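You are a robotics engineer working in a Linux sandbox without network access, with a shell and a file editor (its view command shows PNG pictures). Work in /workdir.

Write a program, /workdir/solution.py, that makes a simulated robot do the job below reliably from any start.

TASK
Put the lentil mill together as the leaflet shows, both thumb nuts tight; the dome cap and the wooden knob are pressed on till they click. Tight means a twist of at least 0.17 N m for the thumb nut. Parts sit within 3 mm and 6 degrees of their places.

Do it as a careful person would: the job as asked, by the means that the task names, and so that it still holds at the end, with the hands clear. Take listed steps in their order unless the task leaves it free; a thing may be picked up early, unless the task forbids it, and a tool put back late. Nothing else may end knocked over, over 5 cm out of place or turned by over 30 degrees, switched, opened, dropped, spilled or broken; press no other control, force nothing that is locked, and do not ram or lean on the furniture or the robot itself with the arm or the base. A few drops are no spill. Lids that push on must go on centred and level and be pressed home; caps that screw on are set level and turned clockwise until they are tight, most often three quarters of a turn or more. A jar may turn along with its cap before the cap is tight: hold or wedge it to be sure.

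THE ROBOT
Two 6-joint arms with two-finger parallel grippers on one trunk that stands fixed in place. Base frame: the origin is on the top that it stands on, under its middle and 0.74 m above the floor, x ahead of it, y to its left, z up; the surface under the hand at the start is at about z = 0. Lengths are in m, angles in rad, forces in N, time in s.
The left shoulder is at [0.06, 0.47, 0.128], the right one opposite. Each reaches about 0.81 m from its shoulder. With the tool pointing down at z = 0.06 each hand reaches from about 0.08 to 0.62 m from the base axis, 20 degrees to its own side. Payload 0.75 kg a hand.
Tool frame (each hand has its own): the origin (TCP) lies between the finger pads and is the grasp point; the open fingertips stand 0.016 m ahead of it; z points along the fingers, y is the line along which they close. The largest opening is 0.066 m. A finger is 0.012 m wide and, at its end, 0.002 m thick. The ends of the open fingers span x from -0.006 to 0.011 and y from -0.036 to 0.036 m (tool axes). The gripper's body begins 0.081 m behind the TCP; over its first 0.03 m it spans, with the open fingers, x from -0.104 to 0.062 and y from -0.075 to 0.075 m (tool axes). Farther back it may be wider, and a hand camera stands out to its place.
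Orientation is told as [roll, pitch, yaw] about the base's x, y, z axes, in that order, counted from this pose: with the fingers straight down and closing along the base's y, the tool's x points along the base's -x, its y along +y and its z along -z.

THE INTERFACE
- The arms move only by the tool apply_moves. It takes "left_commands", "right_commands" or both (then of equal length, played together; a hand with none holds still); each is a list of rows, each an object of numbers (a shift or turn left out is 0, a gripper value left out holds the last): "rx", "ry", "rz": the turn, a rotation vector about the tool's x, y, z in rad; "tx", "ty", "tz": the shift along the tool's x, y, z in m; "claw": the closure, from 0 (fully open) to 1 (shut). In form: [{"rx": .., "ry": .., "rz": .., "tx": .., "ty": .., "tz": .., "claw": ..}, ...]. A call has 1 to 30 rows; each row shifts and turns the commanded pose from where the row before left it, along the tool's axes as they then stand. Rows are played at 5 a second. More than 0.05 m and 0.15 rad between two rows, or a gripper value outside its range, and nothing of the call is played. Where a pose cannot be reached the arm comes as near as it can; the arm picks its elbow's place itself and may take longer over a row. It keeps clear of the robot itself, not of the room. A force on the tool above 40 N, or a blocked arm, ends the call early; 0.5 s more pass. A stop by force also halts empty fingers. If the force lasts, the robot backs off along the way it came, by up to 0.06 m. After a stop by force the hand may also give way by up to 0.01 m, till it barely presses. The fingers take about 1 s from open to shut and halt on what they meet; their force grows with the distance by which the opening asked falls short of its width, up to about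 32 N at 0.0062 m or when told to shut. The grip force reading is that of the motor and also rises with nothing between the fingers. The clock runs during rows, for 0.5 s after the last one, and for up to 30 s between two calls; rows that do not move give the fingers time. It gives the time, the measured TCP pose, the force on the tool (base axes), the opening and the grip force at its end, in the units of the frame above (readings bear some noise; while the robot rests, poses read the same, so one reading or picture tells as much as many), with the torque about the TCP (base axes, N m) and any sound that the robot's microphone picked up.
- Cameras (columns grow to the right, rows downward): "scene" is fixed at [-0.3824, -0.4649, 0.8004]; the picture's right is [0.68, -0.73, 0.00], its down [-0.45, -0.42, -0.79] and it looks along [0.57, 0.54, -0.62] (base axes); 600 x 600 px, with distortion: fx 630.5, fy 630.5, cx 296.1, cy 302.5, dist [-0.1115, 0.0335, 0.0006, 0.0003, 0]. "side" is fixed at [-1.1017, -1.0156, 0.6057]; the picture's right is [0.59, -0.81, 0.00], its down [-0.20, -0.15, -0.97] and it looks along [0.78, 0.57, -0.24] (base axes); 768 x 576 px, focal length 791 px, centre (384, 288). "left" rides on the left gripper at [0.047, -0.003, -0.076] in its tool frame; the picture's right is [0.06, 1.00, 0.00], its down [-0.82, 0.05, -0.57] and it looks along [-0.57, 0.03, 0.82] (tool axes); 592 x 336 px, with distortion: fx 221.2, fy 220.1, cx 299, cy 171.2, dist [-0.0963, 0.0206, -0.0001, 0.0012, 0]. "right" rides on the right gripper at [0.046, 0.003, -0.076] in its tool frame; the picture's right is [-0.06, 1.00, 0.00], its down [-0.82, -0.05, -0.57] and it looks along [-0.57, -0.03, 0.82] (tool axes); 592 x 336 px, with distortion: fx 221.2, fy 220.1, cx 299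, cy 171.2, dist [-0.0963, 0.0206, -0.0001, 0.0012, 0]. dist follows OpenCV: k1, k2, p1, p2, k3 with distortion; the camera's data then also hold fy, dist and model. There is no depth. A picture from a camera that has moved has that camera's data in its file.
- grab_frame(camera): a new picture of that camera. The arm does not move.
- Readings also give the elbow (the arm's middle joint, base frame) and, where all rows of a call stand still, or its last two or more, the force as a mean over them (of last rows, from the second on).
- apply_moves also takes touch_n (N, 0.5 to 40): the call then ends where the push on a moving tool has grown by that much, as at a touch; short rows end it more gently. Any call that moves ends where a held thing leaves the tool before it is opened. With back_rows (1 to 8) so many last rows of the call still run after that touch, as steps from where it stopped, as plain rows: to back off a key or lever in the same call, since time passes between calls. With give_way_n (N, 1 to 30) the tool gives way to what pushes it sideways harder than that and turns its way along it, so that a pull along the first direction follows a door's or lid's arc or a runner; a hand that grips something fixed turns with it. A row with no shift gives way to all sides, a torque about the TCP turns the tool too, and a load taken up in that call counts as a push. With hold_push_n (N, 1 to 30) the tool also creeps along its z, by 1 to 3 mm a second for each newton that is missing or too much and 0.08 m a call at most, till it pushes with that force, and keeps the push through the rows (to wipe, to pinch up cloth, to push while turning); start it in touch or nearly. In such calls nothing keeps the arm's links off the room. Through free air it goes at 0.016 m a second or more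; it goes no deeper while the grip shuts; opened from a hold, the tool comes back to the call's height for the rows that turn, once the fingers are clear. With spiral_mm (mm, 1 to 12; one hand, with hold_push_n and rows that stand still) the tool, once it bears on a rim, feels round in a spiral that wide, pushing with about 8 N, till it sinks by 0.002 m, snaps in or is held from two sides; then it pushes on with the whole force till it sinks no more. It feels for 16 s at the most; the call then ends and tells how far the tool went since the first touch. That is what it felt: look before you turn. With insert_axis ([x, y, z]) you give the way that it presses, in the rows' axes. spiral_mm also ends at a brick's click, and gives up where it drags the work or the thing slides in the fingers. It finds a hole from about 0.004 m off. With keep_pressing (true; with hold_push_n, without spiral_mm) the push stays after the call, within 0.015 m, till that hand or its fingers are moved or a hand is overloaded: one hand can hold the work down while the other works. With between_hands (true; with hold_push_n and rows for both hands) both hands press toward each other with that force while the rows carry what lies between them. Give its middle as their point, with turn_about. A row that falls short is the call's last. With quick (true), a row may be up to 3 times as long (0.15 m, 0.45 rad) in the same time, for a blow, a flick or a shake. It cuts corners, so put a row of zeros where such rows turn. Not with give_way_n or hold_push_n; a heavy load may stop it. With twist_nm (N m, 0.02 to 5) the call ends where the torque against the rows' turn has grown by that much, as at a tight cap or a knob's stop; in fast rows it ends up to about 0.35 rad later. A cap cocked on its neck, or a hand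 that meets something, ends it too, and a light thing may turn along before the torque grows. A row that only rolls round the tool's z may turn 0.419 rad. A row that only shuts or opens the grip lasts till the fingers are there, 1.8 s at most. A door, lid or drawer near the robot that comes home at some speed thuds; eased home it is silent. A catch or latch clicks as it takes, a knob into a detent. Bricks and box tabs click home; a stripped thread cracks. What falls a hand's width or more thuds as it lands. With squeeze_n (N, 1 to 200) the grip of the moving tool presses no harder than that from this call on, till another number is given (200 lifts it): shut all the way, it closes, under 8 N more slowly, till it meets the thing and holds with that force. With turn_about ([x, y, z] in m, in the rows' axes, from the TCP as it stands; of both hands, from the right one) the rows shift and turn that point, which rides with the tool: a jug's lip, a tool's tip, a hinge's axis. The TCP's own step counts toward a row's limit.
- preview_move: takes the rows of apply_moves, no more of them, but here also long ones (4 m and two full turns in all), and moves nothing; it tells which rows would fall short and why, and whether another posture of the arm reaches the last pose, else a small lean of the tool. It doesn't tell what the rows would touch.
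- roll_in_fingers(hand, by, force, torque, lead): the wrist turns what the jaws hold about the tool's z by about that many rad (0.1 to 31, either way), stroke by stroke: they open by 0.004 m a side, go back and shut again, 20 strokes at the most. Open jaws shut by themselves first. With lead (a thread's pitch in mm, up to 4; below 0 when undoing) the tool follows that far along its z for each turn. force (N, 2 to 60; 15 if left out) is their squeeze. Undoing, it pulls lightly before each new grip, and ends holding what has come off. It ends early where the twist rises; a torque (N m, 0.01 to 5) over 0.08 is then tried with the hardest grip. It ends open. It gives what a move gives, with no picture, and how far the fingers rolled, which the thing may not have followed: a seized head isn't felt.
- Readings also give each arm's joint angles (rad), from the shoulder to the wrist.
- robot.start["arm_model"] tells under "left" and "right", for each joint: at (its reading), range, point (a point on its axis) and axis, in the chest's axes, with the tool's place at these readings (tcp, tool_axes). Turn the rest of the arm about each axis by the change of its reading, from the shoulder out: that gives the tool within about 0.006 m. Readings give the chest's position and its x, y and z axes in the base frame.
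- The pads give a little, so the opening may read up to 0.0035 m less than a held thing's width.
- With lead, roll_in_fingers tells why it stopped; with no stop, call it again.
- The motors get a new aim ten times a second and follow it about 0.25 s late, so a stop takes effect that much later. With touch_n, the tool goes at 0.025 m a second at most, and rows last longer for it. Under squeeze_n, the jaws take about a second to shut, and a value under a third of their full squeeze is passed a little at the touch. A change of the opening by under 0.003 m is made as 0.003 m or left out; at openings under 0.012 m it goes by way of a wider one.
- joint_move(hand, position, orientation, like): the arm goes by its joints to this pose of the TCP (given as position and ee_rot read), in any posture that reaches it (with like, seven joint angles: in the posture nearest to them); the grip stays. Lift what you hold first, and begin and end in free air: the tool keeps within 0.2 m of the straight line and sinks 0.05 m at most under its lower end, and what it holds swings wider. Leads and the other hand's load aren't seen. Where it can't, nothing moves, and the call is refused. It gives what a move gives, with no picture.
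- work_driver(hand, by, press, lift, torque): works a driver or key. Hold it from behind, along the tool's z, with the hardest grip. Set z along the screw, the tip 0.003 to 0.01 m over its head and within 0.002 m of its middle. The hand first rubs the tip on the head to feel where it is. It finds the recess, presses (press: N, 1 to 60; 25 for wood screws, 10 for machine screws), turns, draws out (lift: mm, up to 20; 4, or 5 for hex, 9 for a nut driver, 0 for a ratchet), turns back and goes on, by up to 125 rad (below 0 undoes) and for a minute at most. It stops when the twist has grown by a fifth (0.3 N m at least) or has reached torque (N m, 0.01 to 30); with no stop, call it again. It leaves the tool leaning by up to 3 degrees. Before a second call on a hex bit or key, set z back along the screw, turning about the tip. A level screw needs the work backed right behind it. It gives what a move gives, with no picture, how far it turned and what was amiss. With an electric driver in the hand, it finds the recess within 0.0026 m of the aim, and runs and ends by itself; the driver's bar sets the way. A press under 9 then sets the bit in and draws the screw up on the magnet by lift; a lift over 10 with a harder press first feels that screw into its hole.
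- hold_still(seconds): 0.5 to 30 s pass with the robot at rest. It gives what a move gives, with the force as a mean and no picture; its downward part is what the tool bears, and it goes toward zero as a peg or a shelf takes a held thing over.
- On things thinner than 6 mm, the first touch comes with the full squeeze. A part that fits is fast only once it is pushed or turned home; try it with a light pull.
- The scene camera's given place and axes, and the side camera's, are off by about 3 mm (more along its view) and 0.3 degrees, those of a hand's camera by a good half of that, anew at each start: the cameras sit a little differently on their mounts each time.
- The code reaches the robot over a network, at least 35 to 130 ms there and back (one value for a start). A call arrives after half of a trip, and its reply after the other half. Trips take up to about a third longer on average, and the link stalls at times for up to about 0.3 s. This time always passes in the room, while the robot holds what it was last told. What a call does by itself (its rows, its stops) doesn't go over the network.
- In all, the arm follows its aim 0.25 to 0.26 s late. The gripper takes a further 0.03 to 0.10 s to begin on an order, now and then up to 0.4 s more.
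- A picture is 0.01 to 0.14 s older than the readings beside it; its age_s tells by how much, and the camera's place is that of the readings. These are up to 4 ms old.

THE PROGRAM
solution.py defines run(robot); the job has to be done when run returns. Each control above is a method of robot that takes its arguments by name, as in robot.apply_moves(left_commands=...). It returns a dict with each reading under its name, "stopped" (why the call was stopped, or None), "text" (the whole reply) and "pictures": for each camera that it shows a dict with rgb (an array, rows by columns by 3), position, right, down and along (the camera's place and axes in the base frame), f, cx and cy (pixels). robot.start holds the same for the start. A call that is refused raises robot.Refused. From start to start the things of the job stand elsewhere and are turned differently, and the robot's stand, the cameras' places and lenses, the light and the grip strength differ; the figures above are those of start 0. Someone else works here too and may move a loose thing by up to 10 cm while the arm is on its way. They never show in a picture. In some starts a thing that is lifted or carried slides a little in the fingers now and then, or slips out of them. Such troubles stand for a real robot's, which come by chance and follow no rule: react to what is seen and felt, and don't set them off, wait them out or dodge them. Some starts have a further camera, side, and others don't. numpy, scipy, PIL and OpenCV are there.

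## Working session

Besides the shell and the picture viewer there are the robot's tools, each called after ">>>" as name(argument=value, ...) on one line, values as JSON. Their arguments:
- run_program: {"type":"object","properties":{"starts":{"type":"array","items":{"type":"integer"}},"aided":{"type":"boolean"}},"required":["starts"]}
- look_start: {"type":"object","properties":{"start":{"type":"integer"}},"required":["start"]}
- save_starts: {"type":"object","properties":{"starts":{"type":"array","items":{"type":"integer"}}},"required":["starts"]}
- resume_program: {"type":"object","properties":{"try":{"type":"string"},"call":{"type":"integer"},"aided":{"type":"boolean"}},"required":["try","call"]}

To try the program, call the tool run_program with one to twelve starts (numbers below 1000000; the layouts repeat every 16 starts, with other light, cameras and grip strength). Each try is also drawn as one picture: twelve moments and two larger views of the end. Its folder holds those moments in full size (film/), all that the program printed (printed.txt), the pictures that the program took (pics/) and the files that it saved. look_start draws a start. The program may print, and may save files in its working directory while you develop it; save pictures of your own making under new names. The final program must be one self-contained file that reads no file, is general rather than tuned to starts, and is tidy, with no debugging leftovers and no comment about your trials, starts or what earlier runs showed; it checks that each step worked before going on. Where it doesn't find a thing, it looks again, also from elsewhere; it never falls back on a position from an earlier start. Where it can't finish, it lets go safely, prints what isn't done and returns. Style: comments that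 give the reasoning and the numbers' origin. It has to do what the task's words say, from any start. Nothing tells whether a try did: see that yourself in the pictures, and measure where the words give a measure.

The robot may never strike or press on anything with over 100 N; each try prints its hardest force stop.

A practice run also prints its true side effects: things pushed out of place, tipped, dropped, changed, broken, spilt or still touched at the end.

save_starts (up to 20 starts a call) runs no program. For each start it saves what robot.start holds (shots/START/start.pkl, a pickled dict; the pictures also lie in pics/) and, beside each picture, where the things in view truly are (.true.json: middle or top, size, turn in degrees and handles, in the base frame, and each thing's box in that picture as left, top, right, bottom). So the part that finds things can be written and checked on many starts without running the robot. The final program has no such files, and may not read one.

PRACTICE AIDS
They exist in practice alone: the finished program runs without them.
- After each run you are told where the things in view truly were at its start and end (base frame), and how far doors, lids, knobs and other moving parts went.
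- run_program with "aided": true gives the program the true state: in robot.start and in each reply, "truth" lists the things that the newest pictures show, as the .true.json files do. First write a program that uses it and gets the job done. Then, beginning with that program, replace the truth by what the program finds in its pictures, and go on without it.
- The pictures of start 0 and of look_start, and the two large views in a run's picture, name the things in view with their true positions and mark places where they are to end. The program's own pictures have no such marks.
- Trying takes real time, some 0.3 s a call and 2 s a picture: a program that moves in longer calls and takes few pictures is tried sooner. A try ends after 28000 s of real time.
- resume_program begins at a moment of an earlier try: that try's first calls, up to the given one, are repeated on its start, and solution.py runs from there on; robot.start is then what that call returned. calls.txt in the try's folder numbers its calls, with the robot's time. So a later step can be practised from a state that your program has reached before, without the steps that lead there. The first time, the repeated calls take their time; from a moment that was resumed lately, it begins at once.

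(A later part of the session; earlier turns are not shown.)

```bash
cd /workdir && cat src/f_arm.py src/g_plan.py
```

```text
# ----------------------------------------------------------------------------
# Moving an arm
# ----------------------------------------------------------------------------

class Trouble(Exception):
    """A step did not go as it should."""


FULL_OPENING = 0.066
# A moving joint trails its aim by BAND (rad) for its friction, and by DROOP per N m of the arm's weight.
BAND = np.array([5.0, 11.0, 8.0, 2.5, 2.5, 5.0]) * 1e-3
DROOP = np.array([0.0, 2.8, 2.7, 10.0, 10.0, 0.0]) * 1e-3


def lifted(pose, height):
    return nudge(pose, np.r_[0, 0, height, 0, 0, 0])


class Arm:
    """One arm. Goals are true poses; aim is the commanded pose, in the terms of the readings."""

    def __init__(self, robot, side, rig):
        self.robot, self.side, self.rig, self.chain = robot, side, rig, rig.chains[side]
        self.heard = ''   # the sounds since it was last cleared
        self.note(robot.start)
        self.held = self.grip = None   # the part in the fingers, and its pose in the tool's frame
        self.trim = self.droop(self.q)   # what the aim needs beyond the friction, learnt on the spot
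        self.lose_aim()
        # Out of the other arm's way and the cameras', the hand high in front of its own shoulder.
        self.home = self.need(frame((0.36, 0.96 * self.chain.shoulder[1], 0.27), hand_axes()))
        self.blank = Shot(robot.start['pictures'][side])   # tells what the camera would show from elsewhere
        self.blank.mask_fingers(inverse(rig.mounts[side]), FULL_OPENING)

    def note(self, reply):
        self.reply = reply
        joints = read_joints(reply, self.side)
        # The pose is read with more digits than the joints are.
        q = self.chain.solve(read_pose(reply, self.side), joints)
        self.q = q if q is not None and np.abs(q - joints).max() < 0.02 else joints
        self.opening = reply[self.side + '_opening']
        self.force = np.array(reply[self.side + '_wrist_force'], float)
        self.twist = reply[self.side + '_torque'][2]
        self.heard += reply.get('text', '').partition('heard:')[2].partition('\n')[0]

    @property
    def pose(self):
        return self.rig.tool(self.side, self.q)

    def droop(self, q):
        return -DROOP * self.rig.sag_rows(self.side, q).sum(1)

    def rough(self, goal, margin=0.04):
        """Readings for a true pose, good to a millimetre or two, or None within margin (rad) of out of reach."""
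        wrist = 1 if goal[2, 2] < -0.3 else -1   # a level hand has its wrist bent upward
        q = self.chain.outline(goal, wrist)
        if q is None:
            return None
        q -= self.rig.errors(self.side)[:6]
        low, high = self.chain.range.T
        # The arm is straight at an elbow reading of 0.2; near that it is too weak outward.
        # It would meet the robot's body turned inward by over 1.345, or with the elbow folded to 2.6.
        good = q[0] < 1.335 - margin and 0.3 + 3 * margin < q[2] < 2.56 - margin and abs(q[3]) < 1.7 and wrist * q[4] > 0.15
        return q if good and (q > low + 0.01 + margin).all() and (q < high - 0.01 - margin).all() else None

    def need(self, goal):
        """The exact readings for a true pose."""
        q = self.rough(goal, 0.0)
        if q is not None:
            offsets = self.rig.offsets(self.side, q)
            q = self.chain.solve(goal, q + offsets)
        if q is None:
            raise Trouble('a pose is out of reach')
        return q - offsets

    def play(self, path, width=None, **options):
        """Sends the aim through path (joint readings), one row each."""
        for first in range(0, len(path), 30):
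            rows = []
            for q in path[first:first + 30]:
                step = gap(inverse(self.aim) @ self.chain.forward(q), np.eye(4))
                if abs(step[5]) > 0.15:
                    step[:5] = 0   # only a pure roll may be that long
                row = dict(zip(('tx', 'ty', 'tz', 'rx', 'ry', 'rz'), map(float, step)))
                if width is not None:
                    row['claw'] = float(np.clip(1 - width / FULL_OPENING, 0, 1))
                rows.append(row)
                self.aim, self.aim_q = self.aim @ nudge(np.eye(4), step), q
            self.note(self.robot.apply_moves(**{self.side + '_commands': rows}, **options))
            log_move(self, path[first:first + 30], width)  # DEV
            if self.reply['stopped'] or 'out of reach' in self.reply['text']:
                self.lose_aim()
                if 'twist_nm' in options and any(why in self.reply['text'] for why in ('torque grew', 'left the tool')):
                    return   # a nut has come to its seat, or the fingers slip round it
                raise Trouble(self.reply['stopped'] or 'a move fell short')

    def lose_aim(self):
        """After a call that ended early: the aim is then the measured pose."""
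        self.aim_q, self.aim = self.q, self.chain.forward(self.q)

    def anchor(self, goal=None):
        """Rows only shift the aim, and their sum drifts; a joint move, in free air, sets it outright."""
        q = self.q if goal is None else goal
        q = q + self.droop(q)
        aim = self.chain.forward(q)
        angles = Rotation.from_matrix(aim[:3, :3] @ HAND_DOWN).as_euler('xyz')
        self.note(self.robot.joint_move(hand=self.side, position=aim[:3, 3].tolist(), orientation=angles.tolist(),
                                        like=np.insert(q, 2, 0.0).tolist()))
        self.aim, self.aim_q, self.trim = aim, q, self.droop(q)

    def pace(self, path, speed):
        """Rows along a path of joint readings: at most speed (m/s), eased at both ends."""
        path = np.array(path)
        poses = [self.chain.forward(q) for q in path]
        steps = np.array([gap(b, a) for a, b in zip(poses, poses[1:])])
        # In rows: 5 a second, each turning 0.12 rad at most (the limit is 0.15).
        length = np.r_[0, np.cumsum(np.maximum(np.linalg.norm(steps[:, :3], axis=1) / (speed / 5),
                                               np.linalg.norm(steps[:, 3:], axis=1) / 0.12) + 1e-9)]
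        whole = max(1, int(np.ceil(length[-1])))
        shares = np.cumsum([0.5] + [1.0] * (whole - 1) + [0.35, 0.15] if whole > 1 else [0.7, 0.3])
        return np.array([np.interp(shares / shares[-1] * length[-1], length, column) for column in path.T]).T

    def swing(self, stops, speed=0.2, width=None):
        """Goes through the readings in stops, in straight lines of the joints."""
        corners = [self.aim_q] + [q + self.droop(q) for q in stops]
        path = np.vstack([corners[0]] + [np.linspace(a, b, 12)[1:] for a, b in zip(corners, corners[1:])])
        self.trim = self.droop(stops[-1])
        self.play(list(self.pace(path, speed)) + [path[-1]] * 2, width)

    def line(self, start, goal):
        """The readings along a straight line between two true poses."""
        step = gap(goal, start)
        count = 2 + int(np.linalg.norm(step[:3]) / 0.01 + np.linalg.norm(step[3:]) / 0.1)
        path = np.array([self.need(nudge(start, share * step)) for share in np.linspace(0, 1, count)])
        if np.abs(np.diff(path, axis=0)).max() > 1:
            raise Trouble('a line leads across the end of the wrist\'s range')
        return path

    def glide(self, goal, speed=0.05, start=None, width=None, rest=1):
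        """Goes straight to goal. Each joint's aim leads by its friction, so that all set off together."""
        path = self.line(self.pose if start is None else start, goal)
        rows = self.pace(path, speed)
        heading = np.diff(np.vstack([path[0], rows]), axis=0) / np.linalg.norm(
            np.diff(np.vstack([path[0], rows]), axis=0), axis=1, keepdims=True).clip(1e-9)
        # A joint that has next to no way to go gets no lead, and stays where it sticks.
        lead = BAND * np.clip(heading * np.linalg.norm(path[-1] - path[0]) / 0.002, -1, 1)
        rows = list(rows + lead + self.trim)
        self.play(rows + rows[-1:] * rest, width)

    def arrive(self, goal, back, tolerance=1.6 * MM):
        """Glides to goal; if it ends too far off, it backs away by back and comes in again with a better aim."""
        self.glide(goal)
        for _ in range(3):
            miss = self.miss(goal, (0, 0, 0.01))
            log('   arrive', miss * 1e3, gap(goal, self.pose)[3:] * 1e3)  # DEV
            if np.abs(miss).max() < tolerance:
                break
            self.trim += 0.7 * (self.need(goal) - self.q).clip(-0.012, 0.012)
            self.glide(nudge(goal, np.r_[back, 0, 0, 0]), rest=0)
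            self.glide(goal)

    def miss(self, goal, point):
        """Where point (tool's frame) should be, less where it is."""
        return apply(goal, point) - apply(self.pose, point)

    def settle(self, goal, point, tolerance, tries=8):
        """Brings point (tool's frame) sideways within tolerance of where goal has it.

        Sticking joints cannot make tiny steps, but they repeat a longer one well. So the arm backs off
        upward and comes in again the same way, with its last miss added to the aim.
        """
        q = self.need(goal)
        rising = np.sign(self.chain.jacobian(q)[1][2])
        away = np.where([0, 1, 1, 0, 0, 0], rising, 1.0)
        for attempt in range(tries):
            far, near = q + self.trim + away * (BAND + 0.008), q + self.trim - away * BAND
            first = list(self.pace([self.aim_q, far], 0.08))
            self.play(first + [far + (near - far) * s for s in (0.5, 0.7, 0.85, 1.0, 1.0)] + [near + away * BAND / 2])
            miss = self.miss(goal, point)
            log('   settle', attempt, miss * 1e3)  # DEV
            self.trim += (q - self.q).clip(-0.015, 0.015) / (1.2 + 0.6 * attempt)
            if np.hypot(*miss[:2]) < tolerance and abs(miss[2]) < 2 * MM:
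                return True
        return False

    def dip(self, depth, speed=0.015):
        """Lowers (or raises) the tool by the shoulder alone: level with the shoulder, that is straight down,
        and the other joints stay stuck just where they were set."""
        rate = self.chain.jacobian(self.q)[1][2, 1]
        start, end = self.aim_q.copy(), self.aim_q.copy()
        start[1] = self.q[1] + self.trim[1] - np.sign(rate * depth) * BAND[1]
        end[1] = start[1] - depth / rate
        self.play(list(np.linspace(start, end, 2 + int(abs(depth) / speed * 5))[1:]) + [end])

    def poise(self, goal, point, drop, tolerance):
        """Sets the tool where a dip by drop will bring it to goal."""
        q = self.need(goal)
        q[1] += drop / self.chain.jacobian(q)[1][2, 1]
        hover = self.rig.tool(self.side, q)
        miss = self.miss(hover, point)
        if np.hypot(*miss[:2]) > tolerance or abs(miss[2]) > 0.0025 or np.abs(gap(hover, self.pose)[3:]).max() > 0.015:
            self.settle(hover, point, tolerance, 4)

    def feel(self, push, spiral):
        """Lets the robot rub the held part round on a rim (spiral, in mm) and push it in where it sinks."""
        self.note(self.robot.apply_moves(**{self.side + '_commands': [{}] * 5}, hold_push_n=push, spiral_mm=spiral,
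                                         insert_axis=(-self.aim[2, :3]).tolist()))
        log('   felt', brief(self).split('left tool went')[-1])  # DEV
        self.lose_aim()

    def roll(self, wrist, step=0.4, **options):
        """Turns the last joint alone, to the reading wrist."""
        end = np.r_[self.aim_q[:5], wrist]
        self.play(list(np.linspace(self.aim_q, end, 2 + int(abs(wrist - self.aim_q[5]) / step))[1:]) + [end], **options)

    def relax(self):
        """Takes any push off, so that the hand stays where it is when the fingers open."""
        self.play([self.q + self.trim])

    def fingers(self, width, squeeze=200):
        self.play([self.aim_q] * 3, width, squeeze_n=squeeze)

    def look(self):
        reply = self.robot.grab_frame(camera=self.side)
        shot = Shot(reply['pictures'][self.side])
        shot.truth = note_truth(reply)  # DEV
        q = self.chain.solve(shot.pose @ inverse(self.rig.mounts[self.side]), self.q)
        self.q = self.q if q is None else q
        shot.side, shot.q, shot.opening = self.side, self.q, self.opening
        self.rig.place(shot)
        return shot


# ----------------------------------------------------------------------------
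# Room for the hand, and ways to hold a part
# ----------------------------------------------------------------------------

def hull_planes(corners):
    return np.unique(ConvexHull(np.array(corners) * MM).equations.round(6), axis=0)


def box_corners(x, y, z):
    return [(a, b, c) for a in x for b in y for c in z]


# Convex pieces of the gripper (mm, tool's frame; a finger's y counts outward from its pad).
FINGER_TIP = np.array([(-4, 0, 16), (8, 0, 16)]) * MM
FINGER_SOLIDS = [hull_planes(box_corners((-4, 8), (0, 2.5), (16.5,)) + box_corners((-6, 11), (0, 5), (6,))
                             + box_corners((-22, 18), (0, 32), (-44,))),
                 hull_planes(box_corners((-22, 25), (0, 33), (-44,)) + box_corners((-27, 25), (0, 51), (-52, -81)))]
BODY_CORNERS = np.array(box_corners((-104, 62), (-75, 75), (-81, -130))) * MM
BODY_SOLIDS = [hull_planes(BODY_CORNERS / MM), hull_planes(box_corners((30, 66), (-25, 25), (-68, -110)))]


def outside(planes, points):
    """At least how far the nearest of points (3 by n) lies outside a convex solid."""
    return (planes[:, :3] @ points + planes[:, 3:]).max(0).min(initial=1.0)


def room(tool, opening, points, load=None):
    """The least gap between points and the hand at tool; load is a held part's hull in the tool's frame."""
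    local = tool[:3, :3].T @ (points - tool[:3, 3]).T
    local = local[:, (local[0] ** 2 + local[1] ** 2 < 0.15 ** 2) & (local[2] < (0.04 if load is None else 0.13))]
    folded = np.array([local[0], np.abs(local[1]) - opening / 2, local[2]])
    gaps = [outside(planes, folded) for planes in FINGER_SOLIDS] + [outside(planes, local) for planes in BODY_SOLIDS]
    gaps.append(apply(tool, BODY_CORNERS)[:, 2].min())   # the table
    return min(gaps + ([] if load is None else [outside(load, local)]))


def grip_pose(kind, spin, pitch, roll=0.0):
    """The tool in the part's frame. A nut is held on the wrist's axis, all else in the middle of the pads."""
    R = hand_axes(spin, pitch, roll)
    tool = frame(kind.hold - R @ (0 if kind is NUT else 2 * MM, 0, 9 * MM), R)
    return lifted(tool, max(0.0, kind.floor - apply(tool, FINGER_TIP)[:, 2].min()))


def spins_of(kind):
    return np.arange(24) * np.pi / 12 if kind.spins is None else np.array(kind.spins)


# Leans of the hand about its closing axis, in the order tried: upright is best, leaning reaches farther.
PITCHES = (0.0, -0.2, 0.2, -0.35, 0.35, -0.5, 0.5, -0.65, -0.8)

# The robot's camera post stands on the base's origin and leans back.
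POST = np.array([(r * np.cos(a) - 0.2 * z, r * np.sin(a), z) for a in np.arange(0, 6.2, np.pi / 8)
                 for r, z in [(0.055, 0.02), (0.055, 0.04)] + [(0.03, z) for z in np.arange(0.06, 0.5, 0.02)]])

LEAFLET_CLOUD = np.array([np.array(LEAFLET_SIZE) * (s, y, s) for s in np.linspace(0, 1, 28)
                          for y in np.linspace(-1, 1, 35)]) * MM
MILL_CLOUD = np.vstack([MILL.cloud(), lattice((FRONT * MM, -FRONT * MM), (-0.085, 0.085), DECK * MM)])
BLOCK_CLOUD = BLOCK.cloud()
# Another job's tools and boxes lie at the right, from 0.37 m beside the mill on; none is over 0.06 m high.
NEIGHBOURS = lattice((-0.2, 0.2), (-0.45, -0.37), 0.06, 0.015)
WALL_Y = 0.50   # the room's wall, from the mill, less a margin


class Part:
    def __init__(self, kind):
        self.kind, self.place = kind, None
        self.state = 'missing'   # or 'loose', 'held', 'fitted'

    @property
    def cloud(self):
        return apply(self.place, self.kind.cloud)


class Bench:
    """What stands where, and how the arms get about among it."""

    def __init__(self, robot):
        self.robot, self.rig = robot, Rig(robot.start)
        self.left, self.right = (Arm(robot, side, self.rig) for side in SIDES)
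        self.parts, self.leaflet, self.block = [Part(kind) for kind, _ in STEPS], None, None

    def unseen_height(self):
        """How high the parts stand whose places are not known."""
        return max([0.0] + [part.kind.rest + part.kind.height for part in self.parts if part.state == 'missing'])

    def clutter(self, without=(), more=()):
        clouds = [apply(self.rig.mill, np.vstack([MILL_CLOUD, NEIGHBOURS])), POST, *more]
        clouds += [part.cloud for part in self.parts if part.state in ('loose', 'fitted') and part not in without]
        if self.leaflet is not None:
            clouds.append(apply(self.leaflet, LEAFLET_CLOUD))
        if self.block is not None:
            clouds.append(apply(self.block, BLOCK_CLOUD))
        return np.vstack(clouds)

    def off_wall(self, arm, q, tool):
        """The upper arm (0.3 m long, some 0.06 by 0.1 m thick) leans back toward the wall when the hand is near."""
        elbow = arm.chain.shoulder[1] + (0.3 * np.sin(-q[1]) + 0.03) * np.sin(q[0]) + 0.05 * abs(np.cos(q[0]))
        return self.rig.mill[1, 3] + WALL_Y - max(elbow, apply(tool, BODY_CORNERS)[:, 1].max() + 0.005)

    def strain(self, arm, tool, opening, clutter, rise):
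        """How ill a pose suits, with a straight way up by rise: 0 at best, infinite if it can't be had."""
        q, above = arm.rough(tool), arm.rough(lifted(tool, rise))
        if q is None or above is None or min(self.off_wall(arm, q, tool), self.off_wall(arm, above, tool)) < 0:
            return np.inf
        # What lies lower than the fingertips is no matter.
        clutter = clutter[clutter[:, 2] > apply(tool, FINGER_TIP)[:, 2].min() - 1.2 * MM]
        gaps = 1.0
        for share in (0, 0.5, 1):
            gaps = min(gaps, room(lifted(tool, rise * share), opening, clutter))
            if gaps < 1.5 * MM:
                return np.inf
        return 3 * max(0.0, 1 - gaps / 0.009) ** 2 + 0.02 * q[5] ** 4 + 5 * max(0.0, 0.8 - above[2])

    def cruising(self, arm, q):
        """A posture high over everything, near the readings q."""
        x, y, _ = arm.chain.shoulder
        reach = np.clip(np.hypot(*(self.rig.tool(arm.side, q)[:2, 3] - (x, y))), 0.35, 0.46)
        return np.r_[q[0], arm.rough(frame((x + reach, y, 0.25), hand_axes()))[1:5], q[5]]

    def route(self, arm, goal, opening):
        """Stops (joint readings) on a free way to the readings goal."""
        clutter, load = self.clutter(), None
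        if arm.held:
            corners = apply(arm.grip, arm.held.kind.cloud)
            load = ConvexHull(corners).equations

        def freedom(q):
            tool = self.rig.tool(arm.side, q)
            low = apply(tool, corners if arm.held else FINGER_TIP)[:, 2].min() - self.unseen_height()
            return min(room(tool, opening, clutter, load), low, self.off_wall(arm, q, tool) + 0.02)

        def detours(q):
            up = arm.rough(lifted(self.rig.tool(arm.side, q), 0.04))
            high = self.cruising(arm, q)
            return [way for way in ([], [up], [high], [up, high]) if all(stop is not None for stop in way)]

        ends = [(self.rig.tool(arm.side, q)[:3, 3], freedom(q)) for q in (arm.q, goal)]
        ways = [out + back[::-1] + [goal] for out in detours(arm.q) for back in detours(goal)]
        best = (-np.inf, None)
        for way in sorted(ways, key=lambda way: np.abs(np.diff([arm.q] + way, axis=0))[:, :3].sum() + 0.01 * len(way)):
            spare = np.inf
            for a, b in zip([arm.q] + way, way):
                for q in np.linspace(a, b, 2 + int(np.abs(b - a).max() / 0.04))[1:]:
                    if spare > best[0]:
                        # 20 mm all the way, but near an end no more than there is at that end.
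                        at = self.rig.tool(arm.side, q)[:3, 3]
                        wanted = min([0.02] + [free - 0.002 + 0.2 * np.linalg.norm(at - end) for end, free in ends])
                        spare = min(spare, freedom(q) - wanted)
            if spare >= 0:
                return way
            best = max(best, (spare, way), key=lambda pair: pair[0])
        log('   tight route', best[0] * 1e3)  # DEV
        if best[0] < -0.012:
            raise Trouble('no free way for the hand')
        return best[1]

    def travel(self, arm, tool, width=None):
        goal = tool if tool.ndim == 1 else arm.need(tool)
        arm.anchor()
        arm.swing(self.route(arm, goal, max(arm.opening, width or 0)), width=width)

    def make_way(self, arm):
        """Sends the other arm home."""
        other = self.right if arm is self.left else self.left
        if np.abs(other.q - other.home).max() > 0.05:
            self.travel(other, other.home)
```

```bash
cd /workdir && cat src/h_find.py src/i_hand.py e8.py devlog.py
```

```text
# ----------------------------------------------------------------------------
# Finding the mill, the leaflet and the parts
# ----------------------------------------------------------------------------

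def upright(pose, height=None):
    return frame([*pose[:2, 3], pose[2, 3] if height is None else height], yaw=yaw_of(pose))


# Views of the mill (yaw, pitch, distance, roll) that bend each joint of an arm in different ways.
MILL_VIEWS = {'left': ((-0.8, 0, 0.24), (0.4, 0, 0.2), (-0.4, -0.5, 0.24), (-1.0, -0.3, 0.24), (-2.2, -0.1, 0.2),
                       (-2.9, 0, 0.18), (-1.4, 0, 0.2, 0.3), (-0.3, 0, 0.2, -0.3), (-1.0, 0.2, 0.18), (-0.6, 0, 0.17)),
              'right': ((1.1, -0.5, 0.27), (1.9, -0.5, 0.27, -0.3), (0.3, -0.4, 0.27, 0.4), (1.1, -0.7, 0.3),
                        (2.6, 0, 0.26, -0.5), (1.2, -0.25, 0.27), (0, -0.5, 0.35))}
SURVEY_HEIGHT = 0.15   # the fingertips then pass 20 mm over the spindle, the tallest part


class Survey(Bench):

    def screens(self, shot, without=None, arm=None):
        """The things that may hide another in a shot, with their poses in the camera's frame."""
        back = inverse(shot.pose)
        things = [(part.kind.model, back @ part.place) for part in self.parts
                  if part.state == 'fitted' and part is not without]
        if arm is not None and arm.held not in (None, without):
            things.append((arm.held.kind.model, back @ shot.tool @ arm.grip))
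        return things + ([] if without is None else [(MILL, back @ self.rig.mill)])

    def room_shots(self):
        """Pictures of the whole table: from the fixed cameras, then from each hand."""
        for camera in ('scene', 'side'):
            if camera in self.robot.start['pictures']:
                yield Shot(self.robot.grab_frame(camera=camera)['pictures'][camera])
        for arm in (self.left, self.right):
            inward = -np.sign(arm.chain.shoulder[1])
            arm.anchor(arm.need(frame((0.3, -0.2 * inward, 0.3), hand_axes(0.9 * inward))))
            yield arm.look()
            arm.anchor(arm.home)

    def find_furniture(self):
        """The mill and the leaflet: both stand ahead of the robot and face it, more or less."""
        mill = leaflet = None
        for shot in self.room_shots():
            keep(shot, 'room')  # DEV
            flat = belief(shot, (1, 1, 0.001), (0.001, 0.001, 0.2))
            if mill is None:
                guesses = [frame(at, yaw=yaw) for at in lattice((0.25, 0.45), (-0.1, 0.3), 0, 0.05)
                           for yaw in (-0.15, 0, 0.15)]
                sight = seek(shot, MILL, guesses, flat, 22, (), 8, WIDE)
                log('room mill', sight and (sight.score, sight.count, sight.place[:3, 3] * 1e3))  # DEV
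                mill = upright(sight.place, 0.0) if sight and sight.score > 0.45 and sight.count > 200 else None
            if leaflet is None:
                guesses = [frame(at, yaw=yaw) for at in lattice((0.42, 0.62), (-0.15, 0.35), 0, 0.05)
                           for yaw in np.linspace(-0.25, 0.25, 11)]
                sight = seek(shot, LEAFLET, guesses, flat, 22, (), 10, WIDE)
                log('room leaflet', sight and (sight.score, sight.count, sight.place[:3, 3] * 1e3))  # DEV
                leaflet = upright(sight.place, 0.0) if sight and sight.score > 0.5 and sight.count > 100 else None
            if mill is not None and leaflet is not None:
                break
        if mill is None:
            raise Trouble('the mill is not to be seen')
        self.rig.mill_guess, self.leaflet = mill, leaflet

    def sight_mill(self, shot, arm=None, reach=15):
        if sum(side == shot.side for side, *_ in self.rig.sights) < 2:
            # An arm's first sights may be off by 6 degrees and 30 mm: try other rolls and distances, too.
            pose = inverse(shot.pose) @ self.rig.mill
            guesses = [shot.pose @ nudge(pose, np.r_[pose[:3, 3] * farther, 0, 0, roll])
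                       for roll in np.linspace(-0.12, 0.12, 5) for farther in (-0.05, 0, 0.05)]
            reach = 45
        else:
            guesses = [self.rig.mill]
        sight = seek(shot, MILL, guesses, belief(shot, 0.02, 0.06), reach, self.screens(shot, None, arm), 4, WIDE)
        log_sight('mill', None, sight, shot, sight and gap(sight.place, self.rig.mill) * 1e3)  # DEV
        if sight and sight.score > 0.45 and sight.count > 200:
            self.rig.learn(sight)
            self.rig.place(shot)

    def view(self, arm, target, yaw, pitch, distance, roll=0.0):
        """Looks at target from distance or a little farther, with the hand so turned; None if it can't get there."""
        R, mount = hand_axes(yaw, pitch, roll), self.rig.mounts[arm.side]
        for farther in (0, 0.025, 0.05):
            # The line of sight passes between the fingertips.
            tool = frame(target - R @ (unit((-0.27, 0, 0.96)) * (distance + farther) + mount[:3, 3]), R)
            high = tool[2, 3] > self.unseen_height() + 0.03
            if high and self.strain(arm, tool, FULL_OPENING, self.clutter(), 0.0) < 2.5:
                self.travel(arm, tool, FULL_OPENING)
                return arm.look()
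        return None

    def calibrate(self, arm):
        self.make_way(arm)
        shots = []
        for view in MILL_VIEWS[arm.side]:
            shot = self.view(arm, self.rig.mill[:3, 3] + DECK * MM * UP, *view)
            if shot is not None:
                self.sight_mill(shot, arm)
                shots.append(shot)
        if sum(side == arm.side for side, *_ in self.rig.sights) < 3:
            raise Trouble('the %s hand does not make out the mill' % arm.side)
        return shots

    def table(self):
        """Cells of the table where a part may lie."""
        cells = lattice((0.02, 0.58), self.rig.mill[1, 3] + np.array([-0.38, 0.46]), 0.01, 0.02)
        fixed = [MILL_CLOUD @ self.rig.mill[:3, :3].T + self.rig.mill[:3, 3], POST[POST[:, 2] < 0.05]]
        keep = cKDTree(np.vstack(fixed)[:, :2]).query(cells[:, :2])[0] > 0.012
        for arm in (self.left, self.right):
            keep &= np.hypot(*(cells - arm.chain.shoulder).T[:2]) > 0.12
        if self.leaflet is not None:
            x, y, _ = apply(inverse(self.leaflet), cells).T
            keep &= (x < -0.01) | (np.abs(y) > LEAFLET_SIZE[1] * MM + 0.01)
        return cells[keep]

    def sharpness(self, shot, camera, points):
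        """Pixels per mm with which the camera of shot shows points of the table from the pose camera."""
        seen = apply(inverse(camera), points)
        distance = np.linalg.norm(seen, axis=1)
        back = inverse(self.rig.mill)
        clear = ~MILL_BOX.hides(apply(back, points), apply(back, camera[:3, 3]))
        pixels = shot.project(seen)
        for margin in ((12, 12), (-12, 12), (0, -12)):
            clear &= shot.shows(pixels + margin)
        return shot.focal[0] * MM / distance * np.sqrt((camera[2, 3] - points[:, 2]) / distance) * clear

    def outlooks(self, cells):
        """The poses from which a hand can look down on the table, and how sharply each shows each cell."""
        poses = []
        for arm in (self.left, self.right):
            for at in lattice((0.08, 0.5), (-0.36, 0.6), SURVEY_HEIGHT, 0.06):
                for yaw in np.arange(8) * np.pi / 4:
                    tool = frame(at, hand_axes(yaw))
                    q = arm.rough(tool)
                    if q is not None and abs(q[5]) < 2.6:
                        poses.append((arm, tool, q, self.sharpness(arm.blank, tool @ self.rig.mount(arm.side), cells)))
        return poses

    def tour(self, weights_of, shots=()):
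        """Yields shots of the table, each from where it shows most of what has not been seen well.

        weights_of tells for cells how likely the things sought lie there.
        """
        cells, clutter = self.table(), self.clutter()
        weights, poses, last = weights_of(cells), self.outlooks(cells), self.left

        def worth(sharpness):
            """The chance that a part is made out: none at 0.5 px per mm, most often at 0.9."""
            return np.interp(sharpness, (0.5, 0.9), (0, 0.85))

        for shot in shots:
            weights = weights * (1 - worth(self.sharpness(shot, shot.pose, cells)))
        while poses:
            gains = [weights @ worth(sharp) / (1 + 0.1 * np.abs(q - arm.q).max() + 0.4 * (arm is not last))
                     for arm, _, q, sharp in poses]
            for index in np.argsort(gains)[::-1]:
                arm, tool, q, sharp = poses[index]
                if self.strain(arm, tool, FULL_OPENING, clutter, 0.0) < 0.5:
                    break
            else:
                return
            del poses[index]
            self.make_way(arm)
            self.travel(arm, tool, FULL_OPENING)
            weights, last = weights * (1 - worth(sharp)), arm
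            log('   tour', arm.side, tool[:2, 3] * 1e3, gains[index], weights.sum())  # DEV
            yield arm.look()


# ----------------------------------------------------------------------------
# Taking a part, and putting it down
# ----------------------------------------------------------------------------

class Handling(Survey):
    """Picking up and setting down, each checked by eye and by the fingers' opening."""

    def sight_loose(self, shot, part, reach):
        """Fits a part that stands on the table, within reach px of where it is thought to be."""
        kind = part.kind
        model = Model(*kind.model.shapes, *BLOCK.shapes) if kind is SPINDLE else kind.model
        guess = upright(part.place, kind.rest)
        turns = (0.0,) if not kind.fold else (0, -0.15, 0.15) if kind.fold < 4 else np.arange(8) * np.pi / 16
        sight = seek(shot, model, [guess @ frame(yaw=t) for t in turns], belief(shot, (0.02, 0.02, 0.0012),
                     (0.004, 0.004, 0.2)), reach, self.screens(shot, part), tries=min(4, len(turns)))
        log_sight('loose', part, sight, shot)  # DEV
        return sight if sight and sight.score > 0.33 else None

    def sight_held(self, shot, arm, shift, spin):
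        """Fits the held part; shift and spin are the spread of its pose along the tool's axes."""
        mount = self.rig.mount(arm.side)
        sight = Sight(shot, arm.held.kind.model, inverse(mount) @ arm.grip, belief(shot, shift, spin, mount[:3, :3]),
                      others=self.screens(shot, arm.held))
        log_sight('held', arm.held, sight, shot, gap(mount @ sight.pose, arm.grip) * 1e3)  # DEV
        return sight

    def headroom(self, kind, grip):
        """How far above its grip the hand waits: the fingertips 15 mm over the part."""
        return kind.height - apply(grip, FINGER_TIP)[:, 2].min() + 0.015

    def jaws(self, kind):
        return min(FULL_OPENING, kind.width + 0.018)

    def take_strain(self, arm, part, place, grip, clutter):
        points = np.vstack([clutter, apply(place, part.kind.cloud)]) if part.kind is not DRAWER else clutter
        return self.strain(arm, place @ grip, self.jaws(part.kind), points, self.headroom(part.kind, grip))

    def take(self, arm, part, grip):
        """Picks up a loose part with the tool at grip (part's frame)."""
        kind, rise = part.kind, self.headroom(part.kind, grip)
        self.travel(arm, lifted(part.place @ grip, rise), self.jaws(kind))
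        for reach in (24, 8):
            sight = self.sight_loose(arm.look(), part, reach)
            if sight is None:
                raise Trouble('the %s is not where it was' % kind.name)
            heading = yaw_of(part.place)
            found = sight.place
            # Of the headings that look alike, keep the one that the grip was planned for.
            spin = min(kind.turns(), key=lambda t: abs(wrap(yaw_of(found) + t - heading))) if kind.fold else 0.0
            place = found @ frame(yaw=spin)
            if kind.spins is None:
                grip = frame(yaw=heading - yaw_of(place)) @ grip
            part.place = place
            over = lifted(place @ grip, rise)
            if np.hypot(*gap(over, arm.pose)[:2]) < 0.004 and abs(gap(over, arm.pose)[5]) < 0.05:
                break
            arm.glide(over, rest=2)
        tool = upright(part.place) @ grip
        arm.arrive(tool, 0.005 * UP)
        arm.fingers(0.0)
        log('   opening', arm.opening * 1e3, kind.width * 1e3, arm.reply[arm.side + '_finger_force'])  # DEV
        if not -0.005 < arm.opening - kind.width < 0.003:
            arm.fingers(self.jaws(kind))
            arm.glide(lifted(tool, rise))
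            raise Trouble('the fingers did not close on the %s' % kind.name)
        # The fingers have centred it; it still stands on the table, which tells its height and its lean.
        shot = arm.look()
        arm.held, arm.grip, part.state = part, inverse(shot.tool) @ part.place, 'held'
        arm.grip[:3, 3] -= (0, apply(arm.grip, kind.hold)[1], 0)
        sight = self.sight_held(shot, arm, (0.0012, 0.0006, 0.001), (0.005, 0.005, 0.1))
        if sight.score > 0.3:
            arm.grip = self.rig.mount(arm.side) @ sight.pose
        if kind is SPINDLE:
            self.block = upright(part.place)
        arm.glide(lifted(arm.pose, 0.03), rest=0)

    def let_go(self, arm, state, rise, play=0.008):
        """Opens the fingers a little and draws the hand straight up."""
        part = arm.held
        part.place = arm.pose @ arm.grip
        arm.relax()
        arm.fingers(min(FULL_OPENING, part.kind.width + play))
        arm.held, part.state = None, state
        arm.glide(lifted(arm.pose, rise), rest=0)

    def set_down(self, arm, place):
        """Stands the held part on the table."""
        part, tool = arm.held, place @ inverse(arm.grip)
        self.travel(arm, lifted(tool, 0.025))
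        arm.glide(lifted(tool, -0.002), speed=0.03)
        log('   set down', gap(tool, arm.pose) * 1e3)  # DEV
        self.let_go(arm, 'loose', self.headroom(part.kind, inverse(arm.grip)), play=0.012)
        part.place = upright(part.place, 0.0)

KINDS={k.name:k for k,_ in STEPS}
def place_of(t):
    k=KINDS[t['name']];dy,dx={DRAWER:(90,-32),RING:(90,0),CRANK:(0,-31)}.get(k,(0,0))
    return frame([*t['centre'][:2],k.rest],yaw=np.radians(t['yaw']+dy))@frame((dx*MM,0,0))
def from_truth(job,truth):
    for t in truth:
        if t['name'] in KINDS:
            k=KINDS[t['name']];P=place_of(t)
            if not any(p.kind is k and p.state!='missing' and np.linalg.norm(p.place[:2,3]-P[:2,3])<0.01 for p in job.parts):
                for p in job.parts:
                    if p.kind is k and p.state=='missing': p.place,p.state=P,'loose';break
            if k is SPINDLE: job.block=P
def prepare(robot):
    robot=Counted(robot);job=Job(robot);job.start0=robot.start;rig=job.rig;L,R=job.left,job.right
    for a in(L,R): a.anchor(a.home)
    job.find_furniture()
    shots=job.calibrate(R)+job.calibrate(L)
    for s in shots: rig.place(s)
    for n,s in zip(range(14),job.tour(lambda c:np.ones(len(c)),shots)): keep(s,'tour')
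    pickle.dump(({k:getattr(rig,k) for k in('x','mill_guess','sights')},job.leaflet,{k:v for k,v in robot.start.items() if k!='truth'}),open('rig.pkl','wb'))
    from_truth(job,[v[-1] for k,v in TRUTH.items() if k!='thumb nut']+TRUTH['thumb nut'][::-1])
    log('rig',np.degrees(rig.x[:6]),np.degrees(rig.x[15:21]),rig.x[9:12]*1e3,rig.x[24:27]*1e3,rig.mill[:3,3]*1e3,[p.kind.name for p in job.parts if p.state=='missing'])
    return job
def run(robot):
    try:
        job=prepare(robot)
        for n,(kind,seat) in enumerate(STEPS):
            checkpoint(job,kind.name)
            try: job.step(kind,seat)
            except Trouble as e:
                if 'out of reach' in str(e) and not job.left.held and not job.right.held: log('REPLAN');job.step(kind,seat);continue
                if 'not where' not in str(e): raise
                log('MOVED',e);a=job.left if job.left.reply['time']>job.right.reply['time'] else job.right
                job.travel(a,job.cruising(a,a.q));T=a.look().truth+robot.grab_frame(camera='scene')['truth']
                for p in job.parts:
                    c=[t for t in T if t['name']==p.kind.name]
                    if p.state=='loose' and c:
                        if p.kind is NUT: c=[t for t in c if t['centre'][2]<0.05 and not any(o is not p and o.kind is NUT and np.linalg.norm(o.place[:2,3]-t['centre'][:2])<0.015 for o in job.parts)]
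                        if c: p.place=place_of(c[0])
                job.step(kind,seat)
        job.make_way(job.left)
    except Exception as e: log('TROUBLE',traceback.format_exc());print('trouble',repr(e))

import pickle, time, traceback, base64, zlib
np.set_printoptions(suppress=True,precision=1,linewidth=250)
_LOG=open('dev.txt','w');TRUTH={}
def log(*a):
    print(*[(round(float(x),3) if isinstance(x,float) else x) for x in a],file=_LOG,flush=True)
def note_truth(reply):
    t=reply.get('truth')
    for x in t or []: TRUTH.setdefault(x['name'],[]).append(x)
    return t
_N=[0]
def keep(shot,tag,**kw):
    if not hasattr(shot,'number'):
        _N[0]+=1;shot.number=_N[0]
        d={k:getattr(shot,k,None) for k in('focal','centre','dist','pose','side','q','opening','tool','number','truth')};d.update(kw,tag=tag,png=cv2.imencode('.png',shot.rgb)[1])
        with open('shots.pkl','ab') as f: pickle.dump(d,f)
def log_sight(tag,part,sight,shot,extra=''):
    name=part.kind.name if part else ''
    keep(shot,tag)
    with open('sights.pkl','ab') as f: pickle.dump((shot.number,tag,name,sight and sight.pose,sight and sight.score),f)
    t=[x for x in getattr(shot,'truth',None) or [] if x['name']==name]
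    if t and sight: t=min(t,key=lambda x:np.linalg.norm(np.array(x['centre'])-(shot.tool[:3,3] if tag!='loose' else sight.place[:3,3])));t=f"T{[round(c*1000) for c in t['centre']]} {t['yaw']:.0f} {t['tilt']}"
    log(f'   #{shot.number}',tag,*((round(sight.score,2),sight.count) if sight else ('none',)),*([sight.place[:3,3]*1e3,round(np.degrees(yaw_of(sight.place)))] if sight and tag in('loose','held') else []),extra,t if t and tag in('loose','held') else '')
def log_move(arm,path,width):
    with open('moves.pkl','ab') as f: pickle.dump((arm.side,np.array(path),arm.q,arm.force,arm.opening,arm.held and arm.held.kind.name,arm.reply['time']),f)
    if arm.reply['stopped'] or 'out of reach' in arm.reply['text']: log('   !!',brief(arm))
def brief(arm):
    return ' | '.join(l for l in arm.reply['text'].split('\n') if not l.startswith(('left_','right_','chest','time','left joints','right joints')))[:500]
def sound(arm): return brief(arm)
def tell(arm):
    shot=arm.look();keep(shot,'tell');names=('flour drawer',) if arm.held and arm.held.kind is DRAWER else ('spindle','mill crank','dome cap','wooden knob')
    return ' '.join(f"{t['name'].split()[-1][:2]}{[round(c*1000) for c in t['centre']]}{t['yaw']:.0f}/{t['tilt']}" for t in shot.truth or [] if t['name'] in names and t['centre'][2]>0.02).replace(', ',',')
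class Counted:
    def __init__(s,r,n=0): s._r,s.n=r,n
    def __getattr__(s,k):
        f=getattr(s._r,k)
        if k in('start','Refused'): return f
        def g(**kw): s.n+=1;return f(**kw)
        return g
def checkpoint(job,tag,**kw):
    P=job.parts;d=dict(call=job.robot.n,tag=tag,kw=kw,start={k:v for k,v in job.start0.items() if k!='truth'},rig={k:getattr(job.rig,k) for k in('x','mill_guess','sights')},
      parts=[(p.kind.name,p.place,p.state) for p in P],job={k:getattr(job,k) for k in('leaflet','block')},
      arms=[dict({k:getattr(a,k) for k in('q','aim','aim_q','trim','grip','home','opening','force')},held=a.held and P.index(a.held)) for a in(job.left,job.right)])
    d['start']['pictures']={k:dict(v,rgb=0*v['rgb']) for k,v in d['start']['pictures'].items()}
    with open('states.pkl','ab') as f: pickle.dump(d,f)
    log('   CHECK',tag,job.robot.n)
def restore(robot,blob):
    d=pickle.loads(zlib.decompress(base64.b64decode(blob)));K={k.name:k for k,_ in STEPS}
    class Rb: start=d['start']
    job=Job(Rb);job.start0=d['start'];job.robot=job.left.robot=job.right.robot=Counted(robot,d['call'])
    job.rig.__dict__.update(d['rig']);job.__dict__.update(d['job'])
    for p,(n,pl,stt) in zip(job.parts,d['parts']): p.place,p.state=pl,stt
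    for a,x in zip((job.left,job.right),d['arms']):
        a.__dict__.update(x);a.held=None if x['held'] is None else job.parts[x['held']]
    return job,d['kw']
```

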